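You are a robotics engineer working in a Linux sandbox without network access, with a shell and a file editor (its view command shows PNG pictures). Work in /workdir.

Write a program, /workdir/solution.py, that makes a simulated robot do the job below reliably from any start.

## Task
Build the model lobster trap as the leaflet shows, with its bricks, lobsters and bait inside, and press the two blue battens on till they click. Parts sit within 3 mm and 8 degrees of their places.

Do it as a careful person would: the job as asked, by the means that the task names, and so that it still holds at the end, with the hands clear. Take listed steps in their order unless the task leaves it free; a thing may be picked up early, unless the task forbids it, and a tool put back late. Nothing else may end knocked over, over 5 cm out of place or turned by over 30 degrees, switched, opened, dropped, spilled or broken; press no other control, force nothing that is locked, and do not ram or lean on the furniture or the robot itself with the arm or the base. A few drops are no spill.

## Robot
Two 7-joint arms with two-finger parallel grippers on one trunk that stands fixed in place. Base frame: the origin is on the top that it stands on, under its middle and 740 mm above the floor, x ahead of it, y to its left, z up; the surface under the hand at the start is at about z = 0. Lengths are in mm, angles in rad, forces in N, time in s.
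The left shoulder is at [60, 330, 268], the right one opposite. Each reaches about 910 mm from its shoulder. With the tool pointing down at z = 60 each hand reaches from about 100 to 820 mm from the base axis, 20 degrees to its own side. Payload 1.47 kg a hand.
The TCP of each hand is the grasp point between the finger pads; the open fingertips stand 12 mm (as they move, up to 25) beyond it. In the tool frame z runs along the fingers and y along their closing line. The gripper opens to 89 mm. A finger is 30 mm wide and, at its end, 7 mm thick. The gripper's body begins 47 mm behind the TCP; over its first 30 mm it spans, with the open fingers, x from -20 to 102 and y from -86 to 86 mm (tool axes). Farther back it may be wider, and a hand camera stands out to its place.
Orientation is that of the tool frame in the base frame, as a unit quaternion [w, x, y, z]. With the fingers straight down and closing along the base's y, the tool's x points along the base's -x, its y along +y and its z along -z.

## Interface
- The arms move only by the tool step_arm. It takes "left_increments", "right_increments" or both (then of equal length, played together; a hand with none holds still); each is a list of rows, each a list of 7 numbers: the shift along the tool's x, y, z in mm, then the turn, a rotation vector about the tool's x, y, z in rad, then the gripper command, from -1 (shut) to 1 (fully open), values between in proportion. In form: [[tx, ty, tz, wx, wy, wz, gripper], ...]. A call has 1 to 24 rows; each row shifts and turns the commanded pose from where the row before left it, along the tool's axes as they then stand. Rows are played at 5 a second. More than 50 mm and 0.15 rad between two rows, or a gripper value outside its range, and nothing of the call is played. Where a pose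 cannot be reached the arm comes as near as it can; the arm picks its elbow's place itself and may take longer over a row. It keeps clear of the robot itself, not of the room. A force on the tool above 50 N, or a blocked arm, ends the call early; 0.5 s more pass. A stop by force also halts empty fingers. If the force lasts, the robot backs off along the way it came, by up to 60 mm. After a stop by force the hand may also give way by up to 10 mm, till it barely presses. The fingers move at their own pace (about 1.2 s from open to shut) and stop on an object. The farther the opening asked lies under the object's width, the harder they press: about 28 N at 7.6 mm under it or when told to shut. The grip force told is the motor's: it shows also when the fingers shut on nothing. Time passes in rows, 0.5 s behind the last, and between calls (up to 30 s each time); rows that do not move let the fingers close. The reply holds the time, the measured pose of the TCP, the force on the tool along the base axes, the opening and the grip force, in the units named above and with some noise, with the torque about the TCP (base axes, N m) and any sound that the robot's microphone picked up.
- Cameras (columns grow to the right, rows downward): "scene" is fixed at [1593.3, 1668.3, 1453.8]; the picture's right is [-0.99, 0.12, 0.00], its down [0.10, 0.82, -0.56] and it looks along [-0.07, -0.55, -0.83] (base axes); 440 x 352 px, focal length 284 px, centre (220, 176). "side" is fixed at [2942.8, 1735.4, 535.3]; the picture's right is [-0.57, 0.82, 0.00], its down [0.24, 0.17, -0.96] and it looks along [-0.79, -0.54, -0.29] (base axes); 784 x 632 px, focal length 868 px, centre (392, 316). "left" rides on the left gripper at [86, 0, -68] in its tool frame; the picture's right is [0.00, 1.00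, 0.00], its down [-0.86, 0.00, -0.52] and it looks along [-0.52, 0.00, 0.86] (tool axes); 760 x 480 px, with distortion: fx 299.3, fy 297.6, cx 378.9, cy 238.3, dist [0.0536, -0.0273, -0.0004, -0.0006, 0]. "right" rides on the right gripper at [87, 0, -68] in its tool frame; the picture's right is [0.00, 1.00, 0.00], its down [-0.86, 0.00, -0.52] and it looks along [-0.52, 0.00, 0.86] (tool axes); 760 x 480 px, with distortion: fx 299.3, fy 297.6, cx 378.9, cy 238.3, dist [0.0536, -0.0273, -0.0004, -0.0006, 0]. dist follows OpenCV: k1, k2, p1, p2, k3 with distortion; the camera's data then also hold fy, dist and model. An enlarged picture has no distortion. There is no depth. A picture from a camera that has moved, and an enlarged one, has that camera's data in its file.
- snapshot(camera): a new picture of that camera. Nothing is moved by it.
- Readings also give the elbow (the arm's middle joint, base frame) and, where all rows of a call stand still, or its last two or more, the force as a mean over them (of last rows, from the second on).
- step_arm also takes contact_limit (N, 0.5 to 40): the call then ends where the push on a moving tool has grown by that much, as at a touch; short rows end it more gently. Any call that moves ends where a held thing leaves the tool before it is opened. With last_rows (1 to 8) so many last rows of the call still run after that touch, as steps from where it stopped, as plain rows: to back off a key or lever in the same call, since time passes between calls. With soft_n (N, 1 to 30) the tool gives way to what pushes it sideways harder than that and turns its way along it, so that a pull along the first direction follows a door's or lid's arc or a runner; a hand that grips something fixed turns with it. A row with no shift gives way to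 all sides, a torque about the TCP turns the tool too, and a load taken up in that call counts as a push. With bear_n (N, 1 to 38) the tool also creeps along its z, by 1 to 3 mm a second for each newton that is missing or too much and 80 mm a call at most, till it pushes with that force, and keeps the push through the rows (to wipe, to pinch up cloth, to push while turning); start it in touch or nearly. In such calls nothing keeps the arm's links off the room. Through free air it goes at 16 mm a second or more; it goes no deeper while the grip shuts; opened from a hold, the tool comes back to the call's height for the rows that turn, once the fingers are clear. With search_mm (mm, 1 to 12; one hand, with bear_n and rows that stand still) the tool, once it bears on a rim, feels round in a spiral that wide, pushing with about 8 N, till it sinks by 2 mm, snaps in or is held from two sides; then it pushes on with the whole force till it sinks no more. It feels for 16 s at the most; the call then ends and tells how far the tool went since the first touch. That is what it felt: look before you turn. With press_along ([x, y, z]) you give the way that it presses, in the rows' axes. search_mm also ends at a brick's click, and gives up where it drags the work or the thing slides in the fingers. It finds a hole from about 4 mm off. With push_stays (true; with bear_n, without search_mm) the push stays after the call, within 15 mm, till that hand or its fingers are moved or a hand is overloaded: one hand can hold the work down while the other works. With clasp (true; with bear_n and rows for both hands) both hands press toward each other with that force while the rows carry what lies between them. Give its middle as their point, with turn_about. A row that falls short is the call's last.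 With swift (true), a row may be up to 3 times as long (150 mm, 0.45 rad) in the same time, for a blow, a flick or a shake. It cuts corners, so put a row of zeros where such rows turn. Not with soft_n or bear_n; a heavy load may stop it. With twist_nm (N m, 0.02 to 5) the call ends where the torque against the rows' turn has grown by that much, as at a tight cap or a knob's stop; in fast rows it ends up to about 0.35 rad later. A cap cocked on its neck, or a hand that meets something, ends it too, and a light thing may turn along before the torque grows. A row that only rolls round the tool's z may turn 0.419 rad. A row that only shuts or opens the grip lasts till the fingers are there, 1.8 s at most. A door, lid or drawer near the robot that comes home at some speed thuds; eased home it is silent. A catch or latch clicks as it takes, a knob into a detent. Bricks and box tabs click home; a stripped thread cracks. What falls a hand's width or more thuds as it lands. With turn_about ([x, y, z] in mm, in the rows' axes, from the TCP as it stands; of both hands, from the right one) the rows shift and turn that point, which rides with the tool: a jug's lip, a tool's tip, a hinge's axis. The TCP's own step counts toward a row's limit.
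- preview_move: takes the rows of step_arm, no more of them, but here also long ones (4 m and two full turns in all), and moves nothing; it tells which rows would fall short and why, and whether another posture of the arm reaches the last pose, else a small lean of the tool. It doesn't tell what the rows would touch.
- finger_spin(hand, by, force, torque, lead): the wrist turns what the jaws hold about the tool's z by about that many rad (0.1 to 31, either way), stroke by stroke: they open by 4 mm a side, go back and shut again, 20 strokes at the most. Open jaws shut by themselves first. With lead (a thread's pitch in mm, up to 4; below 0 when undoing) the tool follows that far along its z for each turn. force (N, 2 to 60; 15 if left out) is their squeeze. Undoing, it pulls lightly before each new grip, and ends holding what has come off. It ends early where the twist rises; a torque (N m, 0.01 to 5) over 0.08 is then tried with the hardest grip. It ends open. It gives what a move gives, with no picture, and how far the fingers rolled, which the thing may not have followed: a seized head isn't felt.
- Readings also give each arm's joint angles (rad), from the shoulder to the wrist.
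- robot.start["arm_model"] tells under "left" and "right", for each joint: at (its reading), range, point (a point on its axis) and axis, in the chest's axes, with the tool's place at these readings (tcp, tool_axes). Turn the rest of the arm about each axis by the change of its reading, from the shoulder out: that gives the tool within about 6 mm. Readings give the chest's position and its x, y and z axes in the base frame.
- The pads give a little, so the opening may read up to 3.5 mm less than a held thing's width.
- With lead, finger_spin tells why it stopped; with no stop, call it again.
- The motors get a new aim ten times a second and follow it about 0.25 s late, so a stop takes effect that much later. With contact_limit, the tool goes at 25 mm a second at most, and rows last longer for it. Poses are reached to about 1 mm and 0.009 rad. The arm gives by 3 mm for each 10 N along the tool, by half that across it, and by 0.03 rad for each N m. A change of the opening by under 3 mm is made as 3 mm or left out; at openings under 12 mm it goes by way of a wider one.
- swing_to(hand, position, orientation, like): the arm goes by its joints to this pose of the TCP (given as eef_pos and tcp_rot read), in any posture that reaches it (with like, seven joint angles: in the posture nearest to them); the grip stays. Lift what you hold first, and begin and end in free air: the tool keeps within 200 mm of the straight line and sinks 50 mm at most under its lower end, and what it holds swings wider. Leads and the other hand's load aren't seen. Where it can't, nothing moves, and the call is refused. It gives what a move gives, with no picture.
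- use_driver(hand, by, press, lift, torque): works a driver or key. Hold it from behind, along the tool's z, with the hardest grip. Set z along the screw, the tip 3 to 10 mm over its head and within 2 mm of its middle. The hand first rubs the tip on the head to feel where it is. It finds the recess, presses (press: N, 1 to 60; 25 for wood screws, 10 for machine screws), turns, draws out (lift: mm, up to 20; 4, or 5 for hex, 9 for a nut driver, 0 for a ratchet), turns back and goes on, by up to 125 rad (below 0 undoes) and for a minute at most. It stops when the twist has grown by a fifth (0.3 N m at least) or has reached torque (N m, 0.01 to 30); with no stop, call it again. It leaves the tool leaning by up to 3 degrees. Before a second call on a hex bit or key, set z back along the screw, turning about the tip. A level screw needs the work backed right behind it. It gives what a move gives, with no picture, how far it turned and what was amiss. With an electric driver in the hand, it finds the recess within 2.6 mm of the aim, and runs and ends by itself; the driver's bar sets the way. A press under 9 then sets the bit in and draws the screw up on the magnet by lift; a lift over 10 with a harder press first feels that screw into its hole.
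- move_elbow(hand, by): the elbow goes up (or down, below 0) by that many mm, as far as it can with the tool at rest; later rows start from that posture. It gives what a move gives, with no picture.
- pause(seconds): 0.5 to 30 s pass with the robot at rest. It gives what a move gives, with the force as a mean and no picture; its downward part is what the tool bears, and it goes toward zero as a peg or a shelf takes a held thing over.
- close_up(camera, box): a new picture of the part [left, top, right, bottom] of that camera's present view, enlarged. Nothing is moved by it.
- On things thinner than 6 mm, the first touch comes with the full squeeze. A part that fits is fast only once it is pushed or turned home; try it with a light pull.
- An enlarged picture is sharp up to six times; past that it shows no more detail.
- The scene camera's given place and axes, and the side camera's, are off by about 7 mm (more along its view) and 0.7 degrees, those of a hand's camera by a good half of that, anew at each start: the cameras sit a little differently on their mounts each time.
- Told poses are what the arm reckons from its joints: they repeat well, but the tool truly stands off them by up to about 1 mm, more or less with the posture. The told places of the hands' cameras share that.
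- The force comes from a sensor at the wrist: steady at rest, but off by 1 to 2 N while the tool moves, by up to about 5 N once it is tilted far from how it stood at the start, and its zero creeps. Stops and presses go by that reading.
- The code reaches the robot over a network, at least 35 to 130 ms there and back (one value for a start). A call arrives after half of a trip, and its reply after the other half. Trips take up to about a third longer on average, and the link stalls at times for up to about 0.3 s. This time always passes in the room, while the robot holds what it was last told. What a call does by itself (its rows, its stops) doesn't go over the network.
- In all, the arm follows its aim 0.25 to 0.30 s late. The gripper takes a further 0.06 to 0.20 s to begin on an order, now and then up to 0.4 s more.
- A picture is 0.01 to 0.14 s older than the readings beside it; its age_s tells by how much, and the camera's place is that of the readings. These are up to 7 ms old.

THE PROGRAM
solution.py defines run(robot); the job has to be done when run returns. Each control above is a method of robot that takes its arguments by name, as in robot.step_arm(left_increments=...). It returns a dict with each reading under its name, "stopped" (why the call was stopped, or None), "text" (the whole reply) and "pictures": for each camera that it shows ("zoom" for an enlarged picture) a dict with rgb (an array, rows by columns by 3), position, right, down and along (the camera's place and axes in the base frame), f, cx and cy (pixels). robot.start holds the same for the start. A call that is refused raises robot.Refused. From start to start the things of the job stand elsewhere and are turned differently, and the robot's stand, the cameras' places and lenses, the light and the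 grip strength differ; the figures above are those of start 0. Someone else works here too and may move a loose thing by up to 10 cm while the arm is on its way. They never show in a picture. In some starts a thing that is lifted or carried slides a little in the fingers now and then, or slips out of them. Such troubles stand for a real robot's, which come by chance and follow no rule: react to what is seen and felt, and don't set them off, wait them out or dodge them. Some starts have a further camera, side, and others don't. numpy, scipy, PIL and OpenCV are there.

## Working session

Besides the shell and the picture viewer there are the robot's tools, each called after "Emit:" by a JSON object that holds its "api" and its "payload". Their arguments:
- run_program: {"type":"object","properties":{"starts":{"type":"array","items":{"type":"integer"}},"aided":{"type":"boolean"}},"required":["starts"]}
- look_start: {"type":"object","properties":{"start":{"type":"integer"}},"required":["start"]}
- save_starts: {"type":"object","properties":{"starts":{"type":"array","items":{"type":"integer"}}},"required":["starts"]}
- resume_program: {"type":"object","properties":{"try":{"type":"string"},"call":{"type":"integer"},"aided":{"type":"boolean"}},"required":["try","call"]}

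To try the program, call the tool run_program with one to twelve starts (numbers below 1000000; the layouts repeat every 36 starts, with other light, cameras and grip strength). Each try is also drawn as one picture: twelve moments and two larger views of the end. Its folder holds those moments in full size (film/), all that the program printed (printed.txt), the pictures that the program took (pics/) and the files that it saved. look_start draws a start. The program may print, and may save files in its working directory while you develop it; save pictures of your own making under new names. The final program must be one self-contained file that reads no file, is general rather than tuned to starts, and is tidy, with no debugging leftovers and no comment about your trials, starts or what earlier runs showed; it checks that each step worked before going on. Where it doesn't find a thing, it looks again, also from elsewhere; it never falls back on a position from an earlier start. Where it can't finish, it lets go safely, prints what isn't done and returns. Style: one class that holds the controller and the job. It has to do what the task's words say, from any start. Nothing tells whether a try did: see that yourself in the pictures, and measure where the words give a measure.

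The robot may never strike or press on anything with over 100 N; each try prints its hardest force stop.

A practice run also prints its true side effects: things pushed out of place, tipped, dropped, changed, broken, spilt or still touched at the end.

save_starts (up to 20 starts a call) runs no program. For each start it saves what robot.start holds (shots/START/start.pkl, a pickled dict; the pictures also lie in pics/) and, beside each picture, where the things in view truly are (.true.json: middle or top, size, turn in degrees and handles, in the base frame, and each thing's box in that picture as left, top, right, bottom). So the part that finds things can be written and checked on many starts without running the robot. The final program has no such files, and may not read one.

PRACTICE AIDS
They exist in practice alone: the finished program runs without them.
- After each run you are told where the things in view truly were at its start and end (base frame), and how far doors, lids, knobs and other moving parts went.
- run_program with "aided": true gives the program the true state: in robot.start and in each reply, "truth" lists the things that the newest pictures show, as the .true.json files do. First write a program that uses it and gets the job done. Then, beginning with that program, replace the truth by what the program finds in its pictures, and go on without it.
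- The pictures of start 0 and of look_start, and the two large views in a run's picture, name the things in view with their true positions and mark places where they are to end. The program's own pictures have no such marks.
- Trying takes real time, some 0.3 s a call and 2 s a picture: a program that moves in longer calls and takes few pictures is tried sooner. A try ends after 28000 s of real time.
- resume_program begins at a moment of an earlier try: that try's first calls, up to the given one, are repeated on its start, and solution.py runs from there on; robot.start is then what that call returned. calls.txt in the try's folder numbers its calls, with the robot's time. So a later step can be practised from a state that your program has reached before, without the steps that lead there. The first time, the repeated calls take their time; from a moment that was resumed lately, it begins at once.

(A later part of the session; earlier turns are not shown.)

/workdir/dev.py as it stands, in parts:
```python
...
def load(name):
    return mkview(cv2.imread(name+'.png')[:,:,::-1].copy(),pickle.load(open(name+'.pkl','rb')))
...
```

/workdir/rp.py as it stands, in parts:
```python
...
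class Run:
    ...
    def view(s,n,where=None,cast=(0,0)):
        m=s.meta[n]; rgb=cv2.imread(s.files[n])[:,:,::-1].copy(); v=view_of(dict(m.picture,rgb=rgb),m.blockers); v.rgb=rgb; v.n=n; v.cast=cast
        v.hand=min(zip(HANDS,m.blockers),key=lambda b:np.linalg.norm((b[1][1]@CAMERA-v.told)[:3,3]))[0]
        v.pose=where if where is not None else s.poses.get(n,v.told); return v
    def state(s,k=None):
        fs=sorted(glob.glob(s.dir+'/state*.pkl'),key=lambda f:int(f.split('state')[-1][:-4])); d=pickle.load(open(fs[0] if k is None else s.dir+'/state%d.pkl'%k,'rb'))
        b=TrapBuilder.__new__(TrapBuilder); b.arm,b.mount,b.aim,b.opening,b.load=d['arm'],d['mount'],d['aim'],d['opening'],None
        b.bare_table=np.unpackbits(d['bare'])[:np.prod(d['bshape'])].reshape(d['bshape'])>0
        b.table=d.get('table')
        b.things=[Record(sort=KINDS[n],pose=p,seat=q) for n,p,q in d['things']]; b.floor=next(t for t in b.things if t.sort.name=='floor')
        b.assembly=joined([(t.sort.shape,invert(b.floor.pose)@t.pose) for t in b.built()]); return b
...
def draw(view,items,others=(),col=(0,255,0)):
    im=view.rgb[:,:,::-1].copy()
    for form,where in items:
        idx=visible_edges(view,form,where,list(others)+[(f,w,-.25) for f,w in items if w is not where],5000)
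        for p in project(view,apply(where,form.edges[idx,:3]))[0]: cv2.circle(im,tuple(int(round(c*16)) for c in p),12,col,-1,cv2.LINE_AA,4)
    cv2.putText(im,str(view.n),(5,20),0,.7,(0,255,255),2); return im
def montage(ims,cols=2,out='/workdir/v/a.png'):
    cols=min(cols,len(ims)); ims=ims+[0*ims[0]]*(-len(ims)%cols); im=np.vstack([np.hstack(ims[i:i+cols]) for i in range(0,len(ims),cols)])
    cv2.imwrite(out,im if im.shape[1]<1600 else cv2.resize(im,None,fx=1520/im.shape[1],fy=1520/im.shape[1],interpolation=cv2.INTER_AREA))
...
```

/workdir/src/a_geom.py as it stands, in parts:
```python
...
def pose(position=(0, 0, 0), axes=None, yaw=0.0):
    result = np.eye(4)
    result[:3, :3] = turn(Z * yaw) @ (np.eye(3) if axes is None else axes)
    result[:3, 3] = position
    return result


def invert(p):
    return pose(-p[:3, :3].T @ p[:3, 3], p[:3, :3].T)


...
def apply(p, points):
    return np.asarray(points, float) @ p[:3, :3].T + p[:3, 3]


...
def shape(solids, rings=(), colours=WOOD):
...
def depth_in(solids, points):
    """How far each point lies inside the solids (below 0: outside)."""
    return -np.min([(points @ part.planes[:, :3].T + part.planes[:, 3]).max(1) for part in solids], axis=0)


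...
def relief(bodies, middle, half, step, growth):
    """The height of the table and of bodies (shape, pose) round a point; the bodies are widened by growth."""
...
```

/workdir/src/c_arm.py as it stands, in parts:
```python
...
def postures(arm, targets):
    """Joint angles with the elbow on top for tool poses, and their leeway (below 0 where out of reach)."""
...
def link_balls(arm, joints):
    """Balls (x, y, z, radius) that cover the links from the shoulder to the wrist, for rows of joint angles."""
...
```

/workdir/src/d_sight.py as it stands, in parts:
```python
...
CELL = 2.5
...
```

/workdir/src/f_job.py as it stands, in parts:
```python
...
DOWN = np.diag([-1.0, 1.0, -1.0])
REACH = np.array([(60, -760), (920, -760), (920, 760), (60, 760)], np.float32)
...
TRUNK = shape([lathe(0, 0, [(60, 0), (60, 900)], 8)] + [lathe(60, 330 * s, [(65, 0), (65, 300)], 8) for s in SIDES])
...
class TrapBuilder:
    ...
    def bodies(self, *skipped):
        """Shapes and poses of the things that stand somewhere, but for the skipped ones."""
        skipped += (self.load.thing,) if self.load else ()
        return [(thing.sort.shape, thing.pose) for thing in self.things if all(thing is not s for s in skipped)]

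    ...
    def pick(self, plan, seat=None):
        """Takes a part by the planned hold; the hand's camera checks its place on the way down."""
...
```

```bash
cd /workdir && awk '/fit_in batten/{f=1} f' runs/012_start10/log.txt | cut -c1-150 | sed -n '76,200p' | grep -v "step l 2  " 
```

```text
432 788 95 1645    #203 batten [150, 151] sh 0.62 ti 0.52 n 330 d [-0.22 -0.51 -0.17] deg [-0.13  0.25 -0.14]
432 788 95 1646    #204 batten [150, 151] sh 0.62 ti 0.52 n 330 d [-0.22 -0.51 -0.17] deg [-0.13  0.25 -0.14]
433 790 95 1652    > step r 2 8 [ 474.  -148.2  153.2] e [-0.1 -0.1  0. ] F [-0.3 -0.2 -1.7] g 16.0 
435 790 95 1655    #205 trap [152, 153] sh 0.45 ti 0.72 n 665 d [-0.03 -0.29 -0.16] deg [-0.03 -0.04  0.03]
435 790 96 1655    #206 batten [152, 153] sh 0.68 ti 0.51 n 330 d [ 0.36 -0.17 -0.17] deg [-0.03 -0.46 -0.04]
435 790 96 1655    #207 batten [152, 153] sh 0.69 ti 0.52 n 328 d [ 0.05 -0.22 -0.33] deg [-0.06 -0.63 -0.02]
436 791 96 1663    > step r 3 8 [ 474.3 -148.6  148.7] e [ 0.4  0.2 -0.9] F [-0.4 -0.8 -1.1] g 16.0 
437 793 96 1677    > step r 6 6 [ 474.2 -148.7  140. ] e [ 0.3  0.3 -4.2] F [ 0.1 -0.7 -1.1] g 16.0 stopped in row 6 (right hand): TOUCH
438 795 96 1689    > step r 5 12 [ 474.5 -147.9  139.9] e [ 0.6 -0.5 -6.6] F [ 0.  -0.7 -0.4] g 16.0 stopped in row 5 (right hand): TOUCH
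438 795 96 1689    release right
439 796 96 1693     > step r 1  [ 474.  -147.9  139.9] e [-0.5 -0.   0. ] F [-0.3 -0.3  0.7] g 20.4 
440 798 96 1695     > step r 6  [ 473.7 -148.1  160.4] e [-0.8  0.2 -0.4] F [-0.4 -0.3  0.6] g 20.4 
440 798 96 1695   press right 
441 799 96 1696    > step r 1  [ 474.6 -147.8  160.1] e [ 0.1 -0.1 -0.1] F [-0.5 -0.2  0.3] g 0.0 
442 800 96 1698    > step r 2 8 [ 474.  -148.9  151.8] e [-0.6  0.3  0. ] F [-0.3 -0.3  0.7] g 0.0 
443 802 96 1702    > step r 8 6 [ 474.5 -148.6  147.8] e [ -0.1   0.  -11. ] F [-0.4 -0.4  1.2] g 0.0 stopped in row 4 (right hand): TOUCH
444 802 96 1709    > step r 2  [ 474.6 -148.9  147.7] e [ 0.1  0.3 -1.4] F [-1.8  0.1  4.7] g 0.0 
445 804 96 1716    > step r 2  [ 474.7 -148.7  147.7] e [ 0.2  0.1 -2.9] F [-3.5 -0.7  7. ] g 0.0 
446 804 96 1722    > step r 2  [ 474.8 -148.8  147.7] e [ 0.3  0.2 -4.4] F [-1.6 -0.8  7.4] g 0.0 
447 805 96 1728    > step r 2  [ 474.9 -148.6  147.6] e [ 0.4  0.  -5.8] F [-3.4 -1.6 11.8] g 0.0 
448 806 96 1734    > step r 2  [ 475.  -148.8  147.6] e [ 0.5  0.2 -7.3] F [-4.7 -0.6 13.8] g 0.0 
449 807 96 1741    > step r 2  [ 475.  -148.4  147.6] e [ 0.4 -0.2 -8.8] F [-6.4 -2.2 18. ] g 0.0 
450 808 96 1748    > step r 2  [ 475.1 -148.2  147.6] e [  0.5  -0.4 -10.3] F [-7.7 -1.6 19.8] g 0.0 
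451 809 96 1755    > step r 2  [ 475.2 -148.   147.6] e [  0.6  -0.6 -11.8] F [-9.5 -2.1 23.8] g 0.0 
452 810 96 1762    > step r 2  [ 475.3 -147.9  147.6] e [  0.7  -0.7 -13.3] F [-10.5  -2.4  25.8] g 0.0 
453 811 96 1768    > step r 2  [ 475.4 -147.9  147.7] e [  0.8  -0.7 -14.9] F [-12.4  -3.2  30. ] g 0.0 
454 812 96 1774    > step r 2  [ 475.4 -147.5  147.8] e [  0.8  -1.1 -16.5] F [-13.4  -3.4  31.7] g 0.0 
455 813 96 1781    > step r 2  [ 475.6 -147.8  147.7] e [  1.   -0.8 -17.9] F [-15.5  -3.6  35.8] g 0.0 
456 814 96 1788    > step r 2  [ 475.8 -146.9  147.7] e [  1.2  -1.7 -19.4] F [-16.   -4.   37.6] g 0.0 
457 815 96 1795    > step r 2  [ 476.  -147.   147.7] e [  1.4  -1.6 -20.9] F [-16.   -4.   40.6] g 0.0 
458 817 96 1806    > step r 8  [ 475.5 -147.7  162.4] e [-0.5  0.7  0.3] F [-0.5 -0.3  0.6] g 0.0 
459 818 96 1807    > step r 2  [ 475.6 -147.5  162.8] e [-0.4  0.5 -0.1] F [-0.2 -0.4  0.4] g 0.0 
459 818 96 1807   confirm right  [-115.    0.  120.]
461 818 96 1809    #208 trap [155] sh 0.81 ti 0.65 n 569 d [-0.31 -0.03 -0.34] deg [ 0.05 -0.    0.29]
461 818 96 1809    #209 trap [154] sh 0.77 ti 0.64 n 404 d [0.63 0.56 0.23] deg [ 0.07 -0.01 -0.16]
461 818 96 1809    #210 batten [154, 155] sh 0.71 ti 0.64 n 350 d [ 0.32 -0.27  1.98] deg [-0.85 -0.7  -0.11]
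461 818 96 1809  STATE 461 rss 311
461 818 96 1809  fit_in batten [115.   0. 110.]
461 818 97 1809   plan ('left', np.float64(0.67), 16, 26, array([385.58, 381.19,  23.24]), 'tip', np.float64(112.0), array([-0.,  0., -1.]))
461 818 97 1809   pick  [115.   0. 120.]
462 824 97 1816    > step l 15  [383.5 381.3 147.7] e [-2.1 -0.2 -0.3] F [ 0.4 -0.2  0.5] g 25.6 
462 824 97 1816    watch right batten [473.43  81.66 120.  ] [ -0.     0.   -16.99]
463 829 97 1822     > step r 16  [501.3 -83.3 266.4] e [0.3 1.2 0. ] F [-0.8  1.   1. ] g 88.8 
464 829 97 1822    #211 batten [156] sh 0.90 ti 0.91 n 198 d [-0.58 -0.17  0.05] deg [-0.    0.03  0.03]
465 833 97 1828    > step l 17 8 [385.6 381.8  65.2] e [ 0.6 -0.8 -0. ] F [0.3 0.1 0.5] g 25.6 
466 833 97 1829    #212 batten [157] sh 0.01 ti 0.00 n 198 d [ 0.02 -0.02 -0.  ] deg [ 0. -0.  0.]
467 836 97 1832    > step l 10  [385.5 382.5 159.7] e [ 0.6 -1.5  0.2] F [0.3 0.1 0.4] g 25.6 
467 836 97 1832    review [385.   381.02  23.29]
467 836 97 1832     inspect [385.   381.02  20.  ] 200
468 841 97 1837      > step l 20  [338.6 463.7 256.3] e [0.6 1.2 1.1] F [ 0.4 -0.1  0.5] g 88.8 
470 846 97 1843      > step l 21  [479.4 382.  257.7] e [ 0.4 -1.  -0.3] F [0.2 0.  0.6] g 88.8 
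472 851 97 1848      > step l 18  [367.9 289.6 256.6] e [-1.2  1.   0.5] F [0.4 0.  0.5] g 88.8 
473 851 97 1849     #213 batten [158, 159, 160] sh 0.01 ti 0.01 n 758 d [-0.18  0.92  0.01] deg [ 0.   -0.01  1.15]
473 851 97 1849     #214 tray [158, 159, 160] sh 0.85 ti 0.92 n 442 d [-0.36 -0.23 -0.35] deg [-0.   -0.16  0.03]
473 851 99 1850     locate batten 1 [158, 159, 160] 0.91/0.84[426. 327.  23.]
473 851 99 1850    SETBACK the batten isn't where it was
473 851 99 1850  STATE 473 rss 311
473 851 99 1850  fit_in batten [115.   0. 110.]
473 851 99 1851   plan ('left', np.float64(0.49), 16, 26, array([425.93, 326.79,  23.36]), 'tip', np.float64(112.0), array([-0., -0., -1.]))
473 851 99 1851   pick  [115.   0. 120.]
474 858 99 1858    > step l 20  [425.4 328.  147.4] e [-0.2 -1.3  0. ] F [0.3 0.  0.6] g 26.5 
474 858 99 1858    watch right batten [473.43  81.66 120.  ] [ -0.     0.   -16.99]
475 860 100 1860     > step r 6  [501.3 -83.3 266.4] e [0.3 1.2 0. ] F [-0.9  0.7  1. ] g 88.8 
476 860 100 1861    #215 batten [161] sh 0.95 ti 0.90 n 198 d [-0.63 -0.05  0.06] deg [-0.    0.02 -0.  ]
477 864 100 1864    > step l 17 8 [426.  325.9  66.1] e [ 0.5  1.  -0.8] F [0.4 0.  0.6] g 26.5 
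478 864 100 1865    #216 batten [162] sh 0.68 ti 0.63 n 198 d [0.16 0.3  0.1 ] deg [-0.01  0.03 -0.01]
479 866 100 1866    > step l 2 8 [426.3 327.1  59.2] e [0.8 0.1 0.2] F [0.2 0.  0.4] g 26.5 
480 867 100 1868    > step l 4 8 [425.4 326.8  45.8] e [-0.1  0.2 -0.3] F [ 0.5 -0.1  0.8] g 26.5 
481 868 100 1870    > step l 1  [425.  326.9  45.5] e [-0.5  0.   0. ] F [0.4 0.  0.4] g 16.0 
482 871 100 1876    > step l 11  [425.4 327.1 162.4] e [-0.1 -0.1 -0.3] F [0.1 0.  0.2] g 16.0 
482 871 100 1876   insert [115.   0. 120.]
483 874 100 1883    > step l 11  [472.4  80.8 161.7] e [-1.   0.9  0.3] F [ 0.3 -0.1  0.3] g 16.0 
485 874 100 1885    #217 trap [164] sh 0.80 ti 0.79 n 621 d [-0.82 -0.1  -0.37] deg [ 0.08 -0.02  0.07]
485 874 100 1885    #218 trap [163] sh 0.71 ti 0.71 n 481 d [-0.24  0.09  0.35] deg [-0.02 -0.11 -0.01]
485 874 100 1885    #219 batten [163, 164] sh 0.78 ti 0.73 n 328 d [ 0.32 -0.33  0.84] deg [-0.24  0.05 -0.14]
485 874 100 1885    #220 batten [163, 164] sh 0.78 ti 0.73 n 328 d [ 0.41 -0.35  0.94] deg [-0.25  0.09 -0.12]
486 875 100 1888    > step l 2 8 [472.2  81.9 152.1] e [ 0.4 -0.1  0.2] F [0.3 0.  0.3] g 16.0 
488 875 100 1890    #221 trap [165, 166] sh 0.80 ti 0.74 n 743 d [ 0.11 -0.23 -0.  ] deg [ 0.07 -0.05 -0.04]
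488 875 100 1890    #222 batten [165, 166] sh 0.81 ti 0.72 n 329 d [ 0.25 -0.19  0.23] deg [-0.24 -0.07  0.07]
488 875 100 1890    #223 batten [165, 166] sh 0.81 ti 0.72 n 328 d [ 0.28 -0.2   0.24] deg [-0.24 -0.06  0.08]
489 877 100 1893    > step l 3 8 [471.5  82.1 147.4] e [-0.1 -0.5 -0.7] F [0.3 0.  0.3] g 16.0 
490 879 100 1903    > step l 6 6 [471.9  81.5 140. ] e [ 0.3  0.  -5.3] F [0.2 0.  1.1] g 16.0 stopped in row 6 (left hand): TOUCH
491 881 100 1914    > step l 6 12 [472.2  81.6 139.9] e [ 0.6 -0.1 -7.7] F [0.4 0.  0.7] g 16.0 stopped in row 6 (left hand): TOUCH
491 881 100 1914    release left
492 882 100 1917     > step l 1  [471.   81.3 139.8] e [-1.2  0.3  0.1] F [0.3 0.  0.5] g 20.4 
493 883 100 1919     > step l 6  [471.7  81.7 159.3] e [-0.5 -0.1  0.8] F [0.4 0.1 0.3] g 20.4 
493 883 100 1919   press left 
494 884 100 1920    > step l 1  [471.5  81.3 160.2] e [-0.7  0.3 -0.1] F [0.3 0.1 0.5] g 0.0 
495 886 100 1921    > step l 2 8 [472.7  81.6 153. ] e [-0.  -0.4  0.2] F [0.4 0.  0.5] g 0.0 
496 887 100 1926    > step l 8 6 [473.   81.3 148.6] e [  0.3  -0.1 -10.4] F [ 0.3 -0.1  1.1] g 0.0 stopped in row 4 (left hand): TOUCH
511 903 101 2009    > step l 8  [474.4  79.  163.1] e [-0.   0.1 -0.5] F [ 0.4 -0.1  0.4] g 0.0 
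512 904 101 2009   confirm left  [115.   0. 120.]
514 904 101 2011    #224 trap [168] sh 0.86 ti 0.74 n 568 d [ 0.22 -0.72 -0.33] deg [ 0.07 -0.01 -0.04]
514 904 101 2011    #225 trap [167] sh 0.71 ti 0.70 n 494 d [-0.    0.77  0.17] deg [-0.01 -0.1   0.02]
514 904 101 2011    #226 batten [167, 168] sh 0.78 ti 0.99 n 348 d [ 0.29 -0.96  2.02] deg [2.06 0.1  0.09]
514 904 101 2011  park left
515 908 101 2015   > step l 17  [377.8 519.1 381.5] e [-1.9 -1.5 -1.5] F [ 0.5 -0.1  0.5] g 0.0 
515 908 101 2015  park right
516 912 101 2019   > step r 17  [ 377.9 -521.2  378.4] e [2.1 1.2 1.6] F [-0.5 -0.3  0.5] g 88.8 
516 912 101 2019  END rss 311
```

View /workdir/runs/012_start10/film.png

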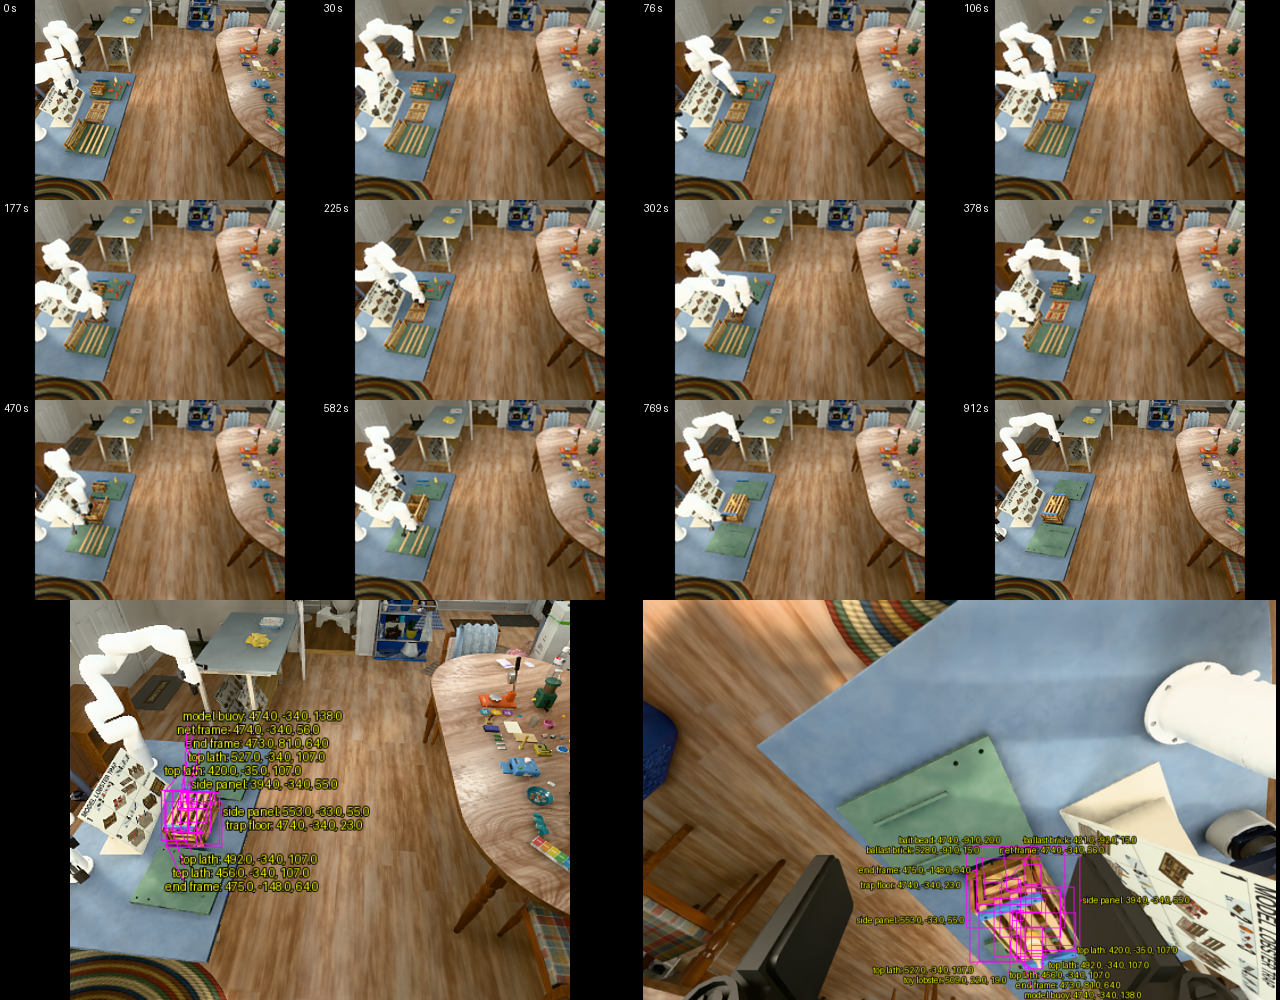

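```bash
cd /workdir && cat rp.py t7.py | head -90; python rp.py 012_start11 214
```

```text
"offline access to a run: R=Run('010_start0'); R.view(n); R.fits[k]; R.show(k)"
import sys,pickle,json,glob,time
exec(''.join(open('/workdir/src/'+f+'.py').read() for f in 'a_geom b_parts c_arm d_sight e_plan f_job'.split()))
np.set_printoptions(precision=2,suppress=True,linewidth=170); cv2.setNumThreads(1)
class Run:
    def __init__(s,name):
        s.dir='/workdir/runs/'+name; s.files=sorted(glob.glob(s.dir+'/pics/*_zoom.png'),key=lambda f:int(f.split('/')[-1].split('_')[0])); s.meta={}; s.fits=[]; s.poses={}
        U=pickle.Unpickler(open(s.dir+'/fits.pkl','rb'))
        try:
            while 1:
                r=U.load()
                if isinstance(r,tuple): s.fits.append(r); s.poses.update({x[0]:x[1] for x in r[2] if x[0] not in s.poses})
                else: s.meta[r.n]=r
        except (EOFError,pickle.UnpicklingError): pass
        s.files=s.files[len(s.files)-len(s.meta):]
    def view(s,n,where=None,cast=(0,0)):
        m=s.meta[n]; rgb=cv2.imread(s.files[n])[:,:,::-1].copy(); v=view_of(dict(m.picture,rgb=rgb),m.blockers); v.rgb=rgb; v.n=n; v.cast=cast
        v.hand=min(zip(HANDS,m.blockers),key=lambda b:np.linalg.norm((b[1][1]@CAMERA-v.told)[:3,3]))[0]
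        v.pose=where if where is not None else s.poses.get(n,v.told); return v
    def state(s,k=None):
        fs=sorted(glob.glob(s.dir+'/state*.pkl'),key=lambda f:int(f.split('state')[-1][:-4])); d=pickle.load(open(fs[0] if k is None else s.dir+'/state%d.pkl'%k,'rb'))
        b=TrapBuilder.__new__(TrapBuilder); b.arm,b.mount,b.aim,b.opening,b.load=d['arm'],d['mount'],d['aim'],d['opening'],None
        b.bare_table=np.unpackbits(d['bare'])[:np.prod(d['bshape'])].reshape(d['bshape'])>0
        b.table=d.get('table')
        b.things=[Record(sort=KINDS[n],pose=p,seat=q) for n,p,q in d['things']]; b.floor=next(t for t in b.things if t.sort.name=='floor')
        b.assembly=joined([(t.sort.shape,invert(b.floor.pose)@t.pose) for t in b.built()]); return b
    def args(s,k):
        form,start,vs,others,sigma,f=s.fits[k]; return form,start,[s.view(*x) for x in vs],others,sigma
    def show(s,*ks):
        ims=[]
        for k in ks:
            form,start,vs,others,sigma=s.args(k); ims+=[draw(v,[(form,s.fits[k][5].pose)],others) for v in vs]
        montage(ims)
def draw(view,items,others=(),col=(0,255,0)):
    im=view.rgb[:,:,::-1].copy()
    for form,where in items:
        idx=visible_edges(view,form,where,list(others)+[(f,w,-.25) for f,w in items if w is not where],5000)
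        for p in project(view,apply(where,form.edges[idx,:3]))[0]: cv2.circle(im,tuple(int(round(c*16)) for c in p),12,col,-1,cv2.LINE_AA,4)
    cv2.putText(im,str(view.n),(5,20),0,.7,(0,255,255),2); return im
def montage(ims,cols=2,out='/workdir/v/a.png'):
    cols=min(cols,len(ims)); ims=ims+[0*ims[0]]*(-len(ims)%cols); im=np.vstack([np.hstack(ims[i:i+cols]) for i in range(0,len(ims),cols)])
    cv2.imwrite(out,im if im.shape[1]<1600 else cv2.resize(im,None,fx=1520/im.shape[1],fy=1520/im.shape[1],interpolation=cv2.INTER_AREA))
if __name__=='__main__':
    R=Run(sys.argv[1])
    if sys.argv[2]=='v': montage([draw(R.view(int(n)),[]) for n in sys.argv[3:]])
    else: R.show(*map(int,sys.argv[2:]))
from rp import *
R=Run('011_start0')
def crop(v,form,poses,k=5,others=()):
    c=project(v,apply(poses[0],form.middle))[0]; h=int(form.radius*v.f/project(v,apply(poses[0],form.middle))[1]*1.1); k=380/(2*h)
    M=np.array([[k,0,190-k*c[0]],[0,k,190-k*c[1]]]); im=cv2.warpAffine((255*(v.rgb[:,:,::-1]/255.)**.6).astype(np.uint8),M,(380,380),flags=cv2.INTER_CUBIC)
    for p,col in zip(poses,((0,255,0),(255,255,0),(255,0,255))):
        idx=visible_edges(v,form,p,list(others),5000)
        for q in project(v,apply(p,form.edges[idx,:3]))[0]: cv2.circle(im,tuple(int(16*x) for x in M@np.r_[q,1]),24,col,-1,cv2.LINE_AA,4)
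    return im
if __name__=='__main__':
    ims=[]
    for k in (0,1,4,6):
        form,start,vs,others,sigma=R.args(k); f=R.fits[k][5]
        for v in vs: ims.append(crop(v,form,[f.pose,start]))
    montage(ims,3)
```

View /workdir/v/a.png

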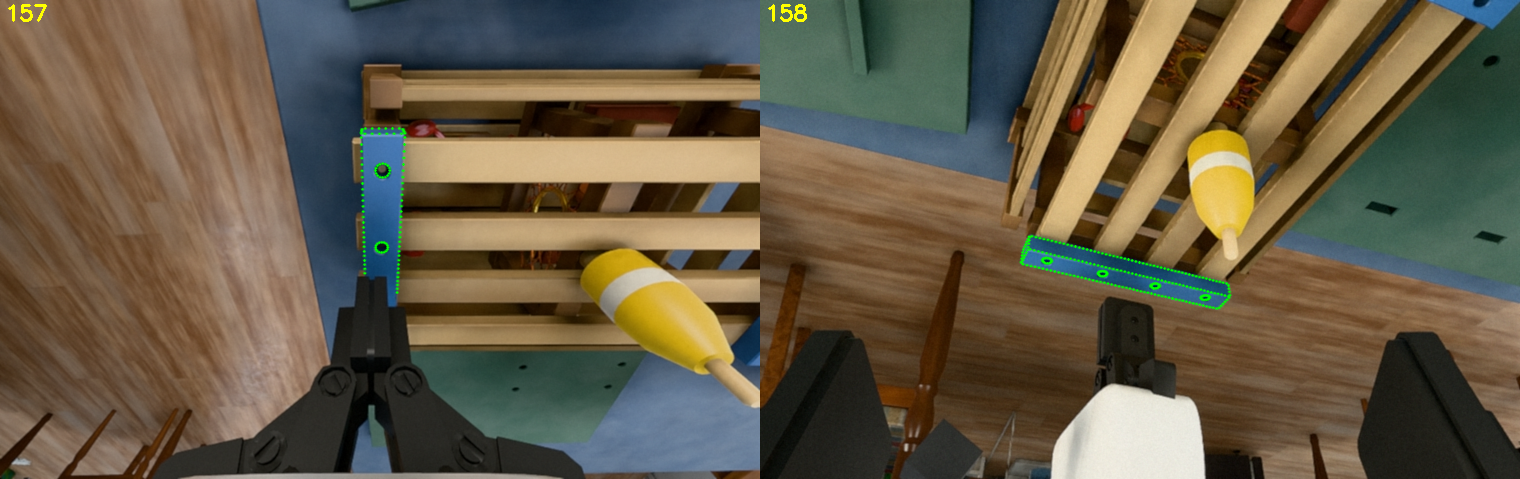

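```bash
cd /workdir && tail -22 runs/012_start0/log.txt | cut -c1-170; echo; grep -n "fit_in buoy" runs/012_start2/log.txt; awk '/fit_in buoy/{f=1} f' runs/012_start2/log.txt | cut -c1-170 | head -62
```

```text
203 433 61 774  STATE 203 rss 320
203 433 61 774  fit_in end frame [-115.    0.   20.]
203 433 61 775   plan ('left', np.float64(0.12), 16, 26, array([435.84, 355.37,  60.65]), 'tip', np.float64(84.0), array([ 0., -0., -1.]))
203 433 61 775   pick  [-115.    0.   20.]
204 440 61 782    > step l 21  [436.3 356.8 146.7] e [ 0.5 -1.4  0.8] F [-0.7 -0.1  0.3] g 25.6 
204 440 61 782    watch right end frame [607.76  40.64  20.  ] [-0.    0.   88.99]
205 444 62 786     > step r 10  [326.3  41.1 294.7] e [-0.2  0.5  0.2] F [ 0.1 -0.9  0.5] g 88.8 
206 444 62 787    #87 end frame [76] sh 0.84 ti 0.85 n 316 d [-0.09  0.13 -0.06] deg [-0.03 -0.04 -0.09]
207 445 62 788    > step l 2 8 [435.6 355.6 152.1] e [-0.1 -0.1  0.5] F [-0.1 -0.3  0.5] g 25.6 
208 445 62 790    #88 end frame [77] sh 0.83 ti 0.86 n 317 d [-0.24 -0.48 -0.04] deg [-0.04 -0.04  0.03]
209 446 62 791    > step l 2 8 [435.2 355.3 146.8] e [-0.2 -0.2 -0.3] F [-0.2  0.2  0.4] g 25.6 
210 449 62 794    > step l 12 8 [435.  355.3 106.6] e [-0.4 -0.2 -0.1] F [-0.5  0.   0.2] g 25.6 
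211 450 62 798    > step l 1  [435.  354.2 106.6] e [-0.4  0.9 -0.1] F [-0.2 -0.2  0.3] g 16.0 
212 454 62 806    > step l 12  [434.9 355.6 235.8] e [-0.5 -0.5  0.3] F [-0.3 -0.2 -0.3] g 16.0 
212 454 62 806   insert [-115.    0.   20.]
212 454 62 806    park right False
213 458 62 813     > step r 19  [ 379.1 -519.4  381. ] e [ 0.6 -0.9 -1. ] F [-0.8 -0.5  0.1] g 88.8 
214 463 62 822    > step l 18  [608.2  42.2 237.4] e [-1.6 -0.  -1.4] F [-0.3  0.  -0.4] g 16.0 
216 463 62 824    #89 trap [79] sh 0.00 ti 0.00 n 0 d [0. 0. 0.] deg [0. 0. 0.]
216 463 62 824    #90 trap [78] sh 0.74 ti 0.70 n 981 d [ 0.43 -0.07 -0.23] deg [-0.01  0.01  0.18]
216 463 62 824    SETBACK the trap isn't where it was
216 463 62 824  END rss 320

553:361 689 78 1275  fit_in buoy [  0.   0. 102.]
361 689 78 1275  fit_in buoy [  0.   0. 102.]
361 689 79 1276   plan ('left', np.float64(0.39), 30, 40, array([572.58, 370.07,  51.08]), 'tip', np.float64(118.0), array([-0.  ,  0.01, -1.  ]))
361 689 79 1276   pick  [  0.   0. 102.]
362 695 79 1283    > step l 17  [573.4 369.9 146.9] e [-0.2 -0.8  0.8] F [ 0.9 -0.1 -0.3] g 40.0 
362 695 79 1283    watch right buoy [478.64 -41.33 102.  ] [-0.    0.   40.67]
363 699 79 1287     > step r 12  [ 607.4 -149.6  287.8] e [1.4 0.2 0.3] F [-1.  -0.7 -0.1] g 88.4 
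364 699 79 1287    #172 buoy [132] sh 0.70 ti 0.96 n 128 d [0.42 0.37 0.03] deg [-0.01 -0.02  0.  ]
365 700 79 1289    > step l 3 8 [573.1 370.4 131.9] e [-0.  -0.1  0.2] F [ 0.8 -0.1  0.2] g 40.0 
366 700 79 1290    #173 buoy [133] sh 0.73 ti 0.96 n 126 d [-0.07  0.16  0.04] deg [-0.01 -0.01  0.  ]
367 702 79 1291    > step l 2 8 [572.7 370.4 125.9] e [0.2 0.2 0.3] F [0.5 0.1 0. ] g 40.0 
368 706 79 1296    > step l 20 8 [572.8 370.8  55.8] e [-0.2  0.2  1. ] F [ 0.8 -0.1  0.3] g 40.0 
369 708 79 1299    > step l 1  [572.9 370.8  56. ] e [-0.2  0.1  0.8] F [ 0.5 -0.1  0.6] g 30.0 
370 711 79 1305    > step l 12  [573.4 370.5 185.3] e [-0.1 -0.5  0.4] F [ 0.9  0.4 -0.5] g 30.0 
370 711 79 1305   insert [  0.   0. 102.]
371 716 79 1315    > step l 24  [492.   22.5 184.7] e [63.6 14.5  1. ] F [ 0.7  0.3 -0.5] g 30.0 
372 718 79 1319    > step l 7  [476.7 -40.8 184.5] e [ 0.6 -1.9  1.2] F [ 0.9  0.4 -0.9] g 30.0 
374 718 80 1321    #174 trap [135] sh 0.76 ti 0.81 n 715 d [-0.29 -0.14 -0.11] deg [-0.02  0.03  0.09]
374 718 80 1321    #175 trap [134] sh 0.64 ti 0.72 n 433 d [-0.28  1.13  0.25] deg [-0.06  0.02 -0.04]
374 718 80 1321    #176 buoy [134, 135] sh 0.78 ti 0.88 n 142 d [-0.02  0.28  0.49] deg [ 0.44 -0.06 -0.  ]
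374 718 80 1321    #177 buoy [134, 135] sh 0.80 ti 0.88 n 141 d [-0.04  0.47  0.62] deg [ 0.26 -0.03 -0.  ]
375 720 80 1325    > step l 5 8 [478.9 -40.2 160.4] e [ 0.2  0.7 -0.1] F [0.7 0.  0.1] g 30.0 
377 720 80 1327    #178 trap [136, 137] sh 0.72 ti 0.75 n 676 d [0.   0.09 0.08] deg [-0.01  0.03  0.01]
377 720 80 1327    #179 buoy [136, 137] sh 0.73 ti 0.80 n 139 d [-0.15  0.28  0.18] deg [0.14 0.04 0.01]
377 720 80 1327    #180 buoy [136, 137] sh 0.76 ti 0.80 n 139 d [-0.18  0.42  0.26] deg [-0.06  0.06  0.01]
378 722 80 1330    > step l 3 8 [477.8 -40.9 154. ] e [-0.3 -0.6  0.7] F [ 0.3  0.1 -0.8] g 30.0 
379 724 80 1334    > step l 6 6 [478.7 -40.5 141.5] e [ 0.1  0.3 -0.8] F [ 0.7 -0.1 -0.5] g 30.0 
379 724 80 1334    release left
380 725 80 1338     > step l 1  [478.6 -40.4 141.6] e [ 0.2  0.2 -0.9] F [ 1.1  0.2 -0.2] g 34.8 
381 727 80 1340     > step l 6  [478.9 -40.2 160.3] e [ 0.4  0.5 -0.9] F [ 0.6  0.2 -0.1] g 34.8 
381 727 80 1340   confirm left  [  0.   0. 102.]
383 727 80 1342    #181 trap [139] sh 0.78 ti 0.78 n 673 d [ 0.28 -1.12 -0.15] deg [0.   0.04 0.02]
383 727 80 1342    #182 trap [138] sh 0.68 ti 0.67 n 396 d [-0.22  1.19  0.51] deg [-0.06  0.   -0.07]
383 727 80 1342    #183 buoy [138, 139] sh 0.77 ti 0.83 n 185 d [ 0.15  0.17 -1.33] deg [ 0.95 -0.02 -0.06]
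383 727 80 1342  STATE 383 rss 313
383 727 80 1342  fit_in batten [-115.    0.  110.]
383 727 81 1343   plan ('left', np.float64(1.01), 16, 26, array([439.23, 317.71,  23.48]), 'tip', np.float64(112.0), array([-0.,  0., -1.]))
383 727 81 1343   pick  [-115.    0.  120.]
384 733 82 1352    > step l 21  [438.2 318.8 159.9] e [-1.1 -1.  -0.6] F [ 0.5  0.  -0.5] g 27.6 
384 733 82 1352    watch right batten [ 480.08 -155.32  120.  ] [ -0.     0.   -16.99]
385 736 82 1357     > step r 10  [ 509.4 -320.9  265.9] e [ 1.3 -0.1  0.2] F [-0.7 -1.  -0.4] g 88.4 
386 736 82 1358    #184 batten [140] sh 0.63 ti 0.74 n 198 d [-0.18  0.03  0.03] deg [0.   0.01 0.06]
387 739 82 1364    > step l 19 8 [439.2 318.2 110.3] e [  0.1  -0.5 -44.9] F [0.7 0.1 0.9] g 27.6 stopped in row 12 (left hand): TOUCH
388 740 82 1368    > step l 1  [439.2 318.2 110.3] e [0. 0. 0.] F [0.7 0.1 0.3] g 27.6 
389 742 82 1373    > step l 8  [438.7 318.2 160.2] e [-0.5  0.  -0.4] F [ 1.2 -0.1 -0.4] g 27.6 
389 742 82 1373    review [439.05 317.74  23.51]
389 742 82 1373     inspect [439.05 317.74  20.  ] 200
390 748 82 1381      > step l 21  [391.8 399.1 257.5] e [ 0.  -0.2 -0.2] F [ 0.8  0.3 -0.4] g 88.4 
392 753 82 1387      > step l 21  [533.4 317.1 257.2] e [0.3 0.6 0.1] F [0.7 0.1 0.3] g 88.4 
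394 758 82 1393      > step l 21  [391.7 236.2 257.1] e [0.2 0.2 0.2] F [ 1.2 -0.1  0. ] g 88.4 
395 758 82 1394     #185 batten [141, 142, 143] sh 0.83 ti 0.87 n 768 d [0.15 0.2  0.05] deg [ 0.01 -0.01 -0.02]
395 758 82 1394     #186 batten [141, 142, 143] sh 0.89 ti 0.78 n 768 d [ 0.28 -0.01  0.08] deg [-0.01 -0.01 -0.04]
395 758 82 1394     #187 tray [141, 142, 143] sh 0.84 ti 0.89 n 640 d [ 0.37  0.69 -0.34] deg [-0.11  0.   -0.06]
395 758 82 1394    SETBACK the fingers didn't get hold of the batten
395 758 82 1394  STATE 395 rss 313
395 758 82 1394  fit_in batten [-115.    0.  110.]
395 758 83 1395   plan ('left', np.float64(1.01), 16, 26, array([439.33, 317.73,  23.59]), 'tip', np.float64(112.0), array([-0., -0., -1.]))
395 758 83 1395   pick  [-115.    0.  120.]
396 764 83 1402    > step l 20  [439.  317.3 147. ] e [-0.3  0.4  0.4] F [0.8 0.1 0. ] g 26.0 
396 764 83 1402    watch right batten [ 480.08 -155.32  120.  ] [ -0.     0.   -16.99]
397 766 83 1404     > step r 6  [ 509.4 -320.9  265.8] e [ 1.3 -0.1  0.3] F [-0.7 -0.8 -0.4] g 88.4 
398 766 83 1405    #188 batten [144] sh 0.95 ti 0.88 n 198 d [-0.15  0.28  0.04] deg [0.   0.02 0.05]
399 771 83 1408    > step l 17 8 [439.  317.9  66. ] e [-0.2  0.1 -0.5] F [0.9 0.1 0.1] g 26.0 
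```

```bash
cd /workdir && sed -n '472,498p' runs/012_start11/log.txt | cut -c1-150 | grep -v "#"; cat > t8.py <<'E'
from rp import *
R=Run('012_start11'); b=R.state(298)
lf=[t for t in b.things if t.sort.name=='leaflet'][0]; print(lf.pose, apply(lf.pose,[(-152,-210,270),(-152,210,270)]))
a=b.arm['right']; print(a.points)
for z in (128,160):
  for yaw in (0,np.pi):
    T=pose((538,69,z),DOWN,np.arctan2(b.floor.pose[1,0],b.floor.pose[0,0])+yaw); j,r=postures(a,T[None]); B=link_balls(a,j)[0]
    print(z,j,r); print(np.c_[B,-depth_in(lf.sort.shape.solids,apply(invert(lf.pose),B[:,:3]))-B[:,3]][:7].round())
E
python t8.py; tail -12 runs/012_start1/log.txt | cut -c1-200;  tail -8 runs/012_start6/log.txt | cut -c1-200
```

```text
299 619 77 1069    > step r 16  [ 577.2 -185.   159.9] e [-0.8  0.9  0.1] F [-0.7 -1.2  0. ] g 28.3 
299 619 77 1069    watch left lath [538.41  67.82 110.  ] [  0.   0. -19.]
300 621 77 1071     > step l 6  [457.7 206.5 341.9] e [-0.2 -0.6 -0.4] F [-0.3  0.  -0.1] g 88.9 
302 625 77 1076    > step r 18 8 [ 577.4 -185.2   69.7] e [-0.7  0.5  0.7] F [-0.5 -1.4  0.3] g 28.3 
304 626 77 1079    > step r 2 8 [ 577.1 -185.3   63.7] e [-0.2  0.8  0.7] F [-0.7 -1.4 -0.1] g 28.3 
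305 628 77 1080    > step r 4 8 [ 578.8 -185.5   52.9] e [ 0.2 -0.8 -0.5] F [-0.8 -1.   0. ] g 28.3 
306 629 77 1082    > step r 1  [ 578.8 -185.5   52.7] e [ 0.2 -0.8 -0.3] F [-0.7 -0.9  0. ] g 17.8 
307 632 77 1087    > step r 11  [ 578.8 -185.   163.2] e [-0.3 -0.9 -1.1] F [-0.8 -1.2 -0.2] g 17.8 
307 632 77 1087   insert [  0. -18. 110.]
308 637 77 1098    > step r 24  [551.4 -16.7 161.6] e [-16.9 -83.8   0.4] F [-0.7 -1.5 -0.3] g 17.8 
309 640 77 1104    > step r 14  [538.7  68.7 162.3] e [-0.2  0.9 -0.3] F [-0.5 -1.2 -0.4] g 17.8 
312 642 78 1110    > step r 2 8 [537.5  68.3 152.9] e [ 0.8 -0.4  0.8] F [-1.  -1.2  0.1] g 17.8 
315 644 78 1114    > step r 2 8 [538.7  67.5 148.7] e [-0.7 -1.  -0.5] F [-0.8 -1.2  0. ] g 17.8 
316 646 78 1121    > step r 9 6 [537.9  69.2 129.7] e [ 0.1  0.7 -1.5] F [-1.1 -2.2  2.7] g 17.8 the right upper arm leant on something, up to 6 N
316 646 78 1121    release right
317 647 78 1125     > step r 1  [537.7  69.2 127.7] e [0.3 0.7 0.5] F [-0.5 -0.9  0.4] g 23.1 the right upper arm leant on something, up to 5 N
318 649 78 1128     > step r 7  [537.9  69.3 160.1] e [ 0.2  0.8 -0.1] F [-0.8 -1.2 -0.2] g 23.1 
318 649 78 1128   confirm right  [  0. -18. 110.]
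[[  1.     0.01  -0.01 280.64]
 [ -0.01   1.    -0.    -4.73]
 [  0.01   0.     1.     0.89]
 [  0.     0.     0.     1.  ]] [[ 125.69 -214.02  269.76]
 [ 128.89  205.97  270.49]]
[[  59.7 -330.   267.8]
 [  59.7 -330.   267.8]
 [ 167.1 -309.   539.6]
 [ 204.6 -276.6  522.3]
 [ 483.9  -63.7  521. ]
 [ 483.9  -63.7  521. ]
 [ 542.5  -15.4  424. ]]
128 [[ 0.7   0.61  0.    1.48 -0.    1.05 -2.4 ]] [0.65]
[[  86. -308.  316.   72.   23.]
 [ 111. -287.  364.   72.   22.]
 [ 137. -265.  412.   72.   70.]
 [ 163. -244.  460.   72.  118.]
 [ 189. -222.  508.   72.  166.]
 [ 222. -195.  478.   72.  135.]
 [ 259. -163.  494.   65.  162.]]
128 [[ 0.7   0.61  0.    1.48 -0.    1.05  0.74]] [0.98]
[[  86. -308.  316.   72.   23.]
 [ 111. -287.  364.   72.   22.]
 [ 137. -265.  412.   72.   70.]
 [ 163. -244.  460.   72.  118.]
 [ 189. -222.  508.   72.  166.]
 [ 222. -195.  478.   72.  135.]
 [ 259. -163.  494.   65.  162.]]
160 [[ 0.7   0.58  0.    1.44 -0.    1.13 -2.4 ]] [0.65]
[[  84. -309.  317.   72.   24.]
 [ 109. -289.  366.   72.   24.]
 [ 134. -268.  415.   72.   73.]
 [ 158. -248.  464.   72.  122.]
 [ 183. -227.  513.   72.  171.]
 [ 217. -199.  484.   72.  142.]
 [ 253. -169.  504.   65.  169.]]
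160 [[ 0.7   0.58  0.    1.44 -0.    1.13  0.74]] [0.94]
[[  84. -309.  317.   72.   24.]
 [ 109. -289.  366.   72.   24.]
 [ 134. -268.  415.   72.   73.]
 [ 158. -248.  464.   72.  122.]
 [ 183. -227.  513.   72.  171.]
 [ 217. -199.  484.   72.  142.]
 [ 253. -169.  504.   65.  169.]]
283 678 131 1114    locate buoy 1 [100, 101, 102] 0.71/0.91[532. 472.  51.]
283 678 133 1116    locate buoy 1 [103, 104, 105] 
283 678 135 1118    locate batten 2 [100, 101, 102] 0.81/0.90[402. 461.  23.] 0.66/0.59[366. 409.  23.]
283 678 137 1120    locate batten 2 [103, 104, 105] 0.10/0.38[587.  17.   5.] 0.10/0.31[599.  30.  24.] 0.15/0.00[ 310. -223.    4.]
283 678 138 1121    locate side panel 1 [100, 101, 102] 0.28/0.80[472. 113.  52.] 0.21/0.84[728. 284.  52.]
283 678 140 1122    locate side panel 1 [103, 104, 105] 0.35/0.72[ 370. -264.   52.] 0.21/0.88[ 731. -300.   52.]
283 678 141 1124    locate tray 2 [100, 101, 102] 0.75/0.92[488. 361.   9.]
283 678 143 1126    locate tray 2 [103, 104, 105] 0.61/0.93[ 529. -251.    9.]
283 678 152 1135    locate side panel 1 [88, 89, 90, 91, 92, 93, 94, 95] 0.46/0.44[ 344. -262.   24.] 0.27/0.55[ 357. -254.   52.]
283 678 152 1135   plan None
283 678 152 1135   SETBACK no side panel can be taken
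283 678 152 1135  END rss 336
146 426 119 690    locate bead 1 [50, 51, 52] 
146 426 119 690    locate bead 1 [53, 54, 55] 0.20/0.30[555.  29.  32.]
146 426 121 692    locate tray 2 [50, 51, 52] 0.85/0.76[520. 365.   9.]
146 426 123 693    locate tray 2 [53, 54, 55] 0.54/0.89[ 566. -252.    9.]
146 426 124 695    locate bead 1 [38, 39, 40, 41, 42, 43, 44, 45] 
146 426 124 695   plan None
146 426 124 695   SETBACK no bead can be taken
146 426 124 695  END rss 323
```

```bash
cd /workdir && python rp.py 012_start1 v 103 104 && cp v/a.png v/b.png && python - <<'E'
import cv2,numpy as np
from rp import *
R=Run('012_start6'); R1=Run('012_start1')
montage([draw(R1.view(n),[]) for n in (103,105)]+[draw(R.view(n),[]) for n in (47,49)])
E
python - <<'E'
import json
d=json.load(open('/workdir/shots/0/pics/000_left.true.json'))
for t in (d if isinstance(d,list) else d.get('things',d)): 
    if 'net' in str(t) or 'batten' in str(t): print(t)
E
```

```text
{'name': 'net frame', 'centre': [435.0, 310.0, 53.0], 'size': [16.0, 136.0, 94.0], 'yaw': 90.0, 'tilt': 0, 'foot_top_z': [6.0, 100.0], 'box': [229, 104, 291, 238]}
```

View /workdir/v/a.png

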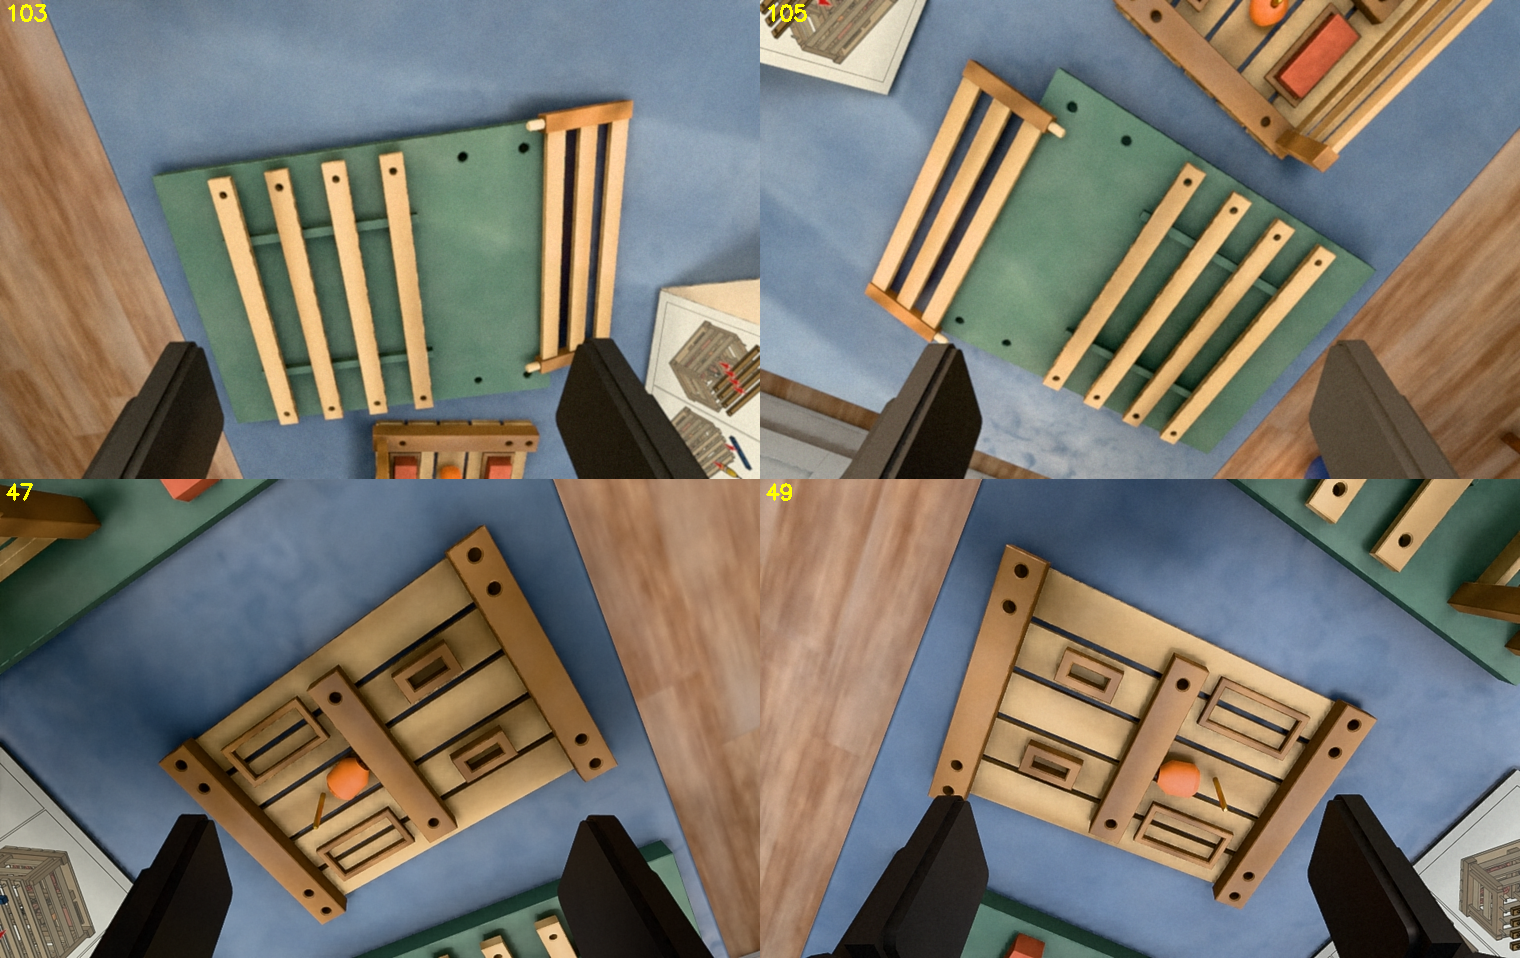

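```bash
cd /workdir
cat > t9.py <<'E'
from rp import *
ims=[]
for s in (0,1,5,6,8,10):
    R=Run('012_start%d'%s); b=R.state()
    m=b.bare_table; g=relief(b.bodies()+[(TRUNK,pose())],(60+760,0),760,2.5,0).heights[:m.shape[1],:m.shape[0]].T
    im=np.zeros(m.shape+(3,),np.uint8); im[m]=(160,90,60); im[...,1]+=np.uint8(g>0)*120; im[...,2]+=np.uint8(g>40)*150
    cv2.polylines(im,[((b.table-REACH.min(0))/CELL).astype(np.int32)],True,(255,255,255))
    ims.append(cv2.resize(im[::-1],None,fx=.73,fy=.73))
montage(ims,6)
E
python t9.py
```

```text
(no output)
```

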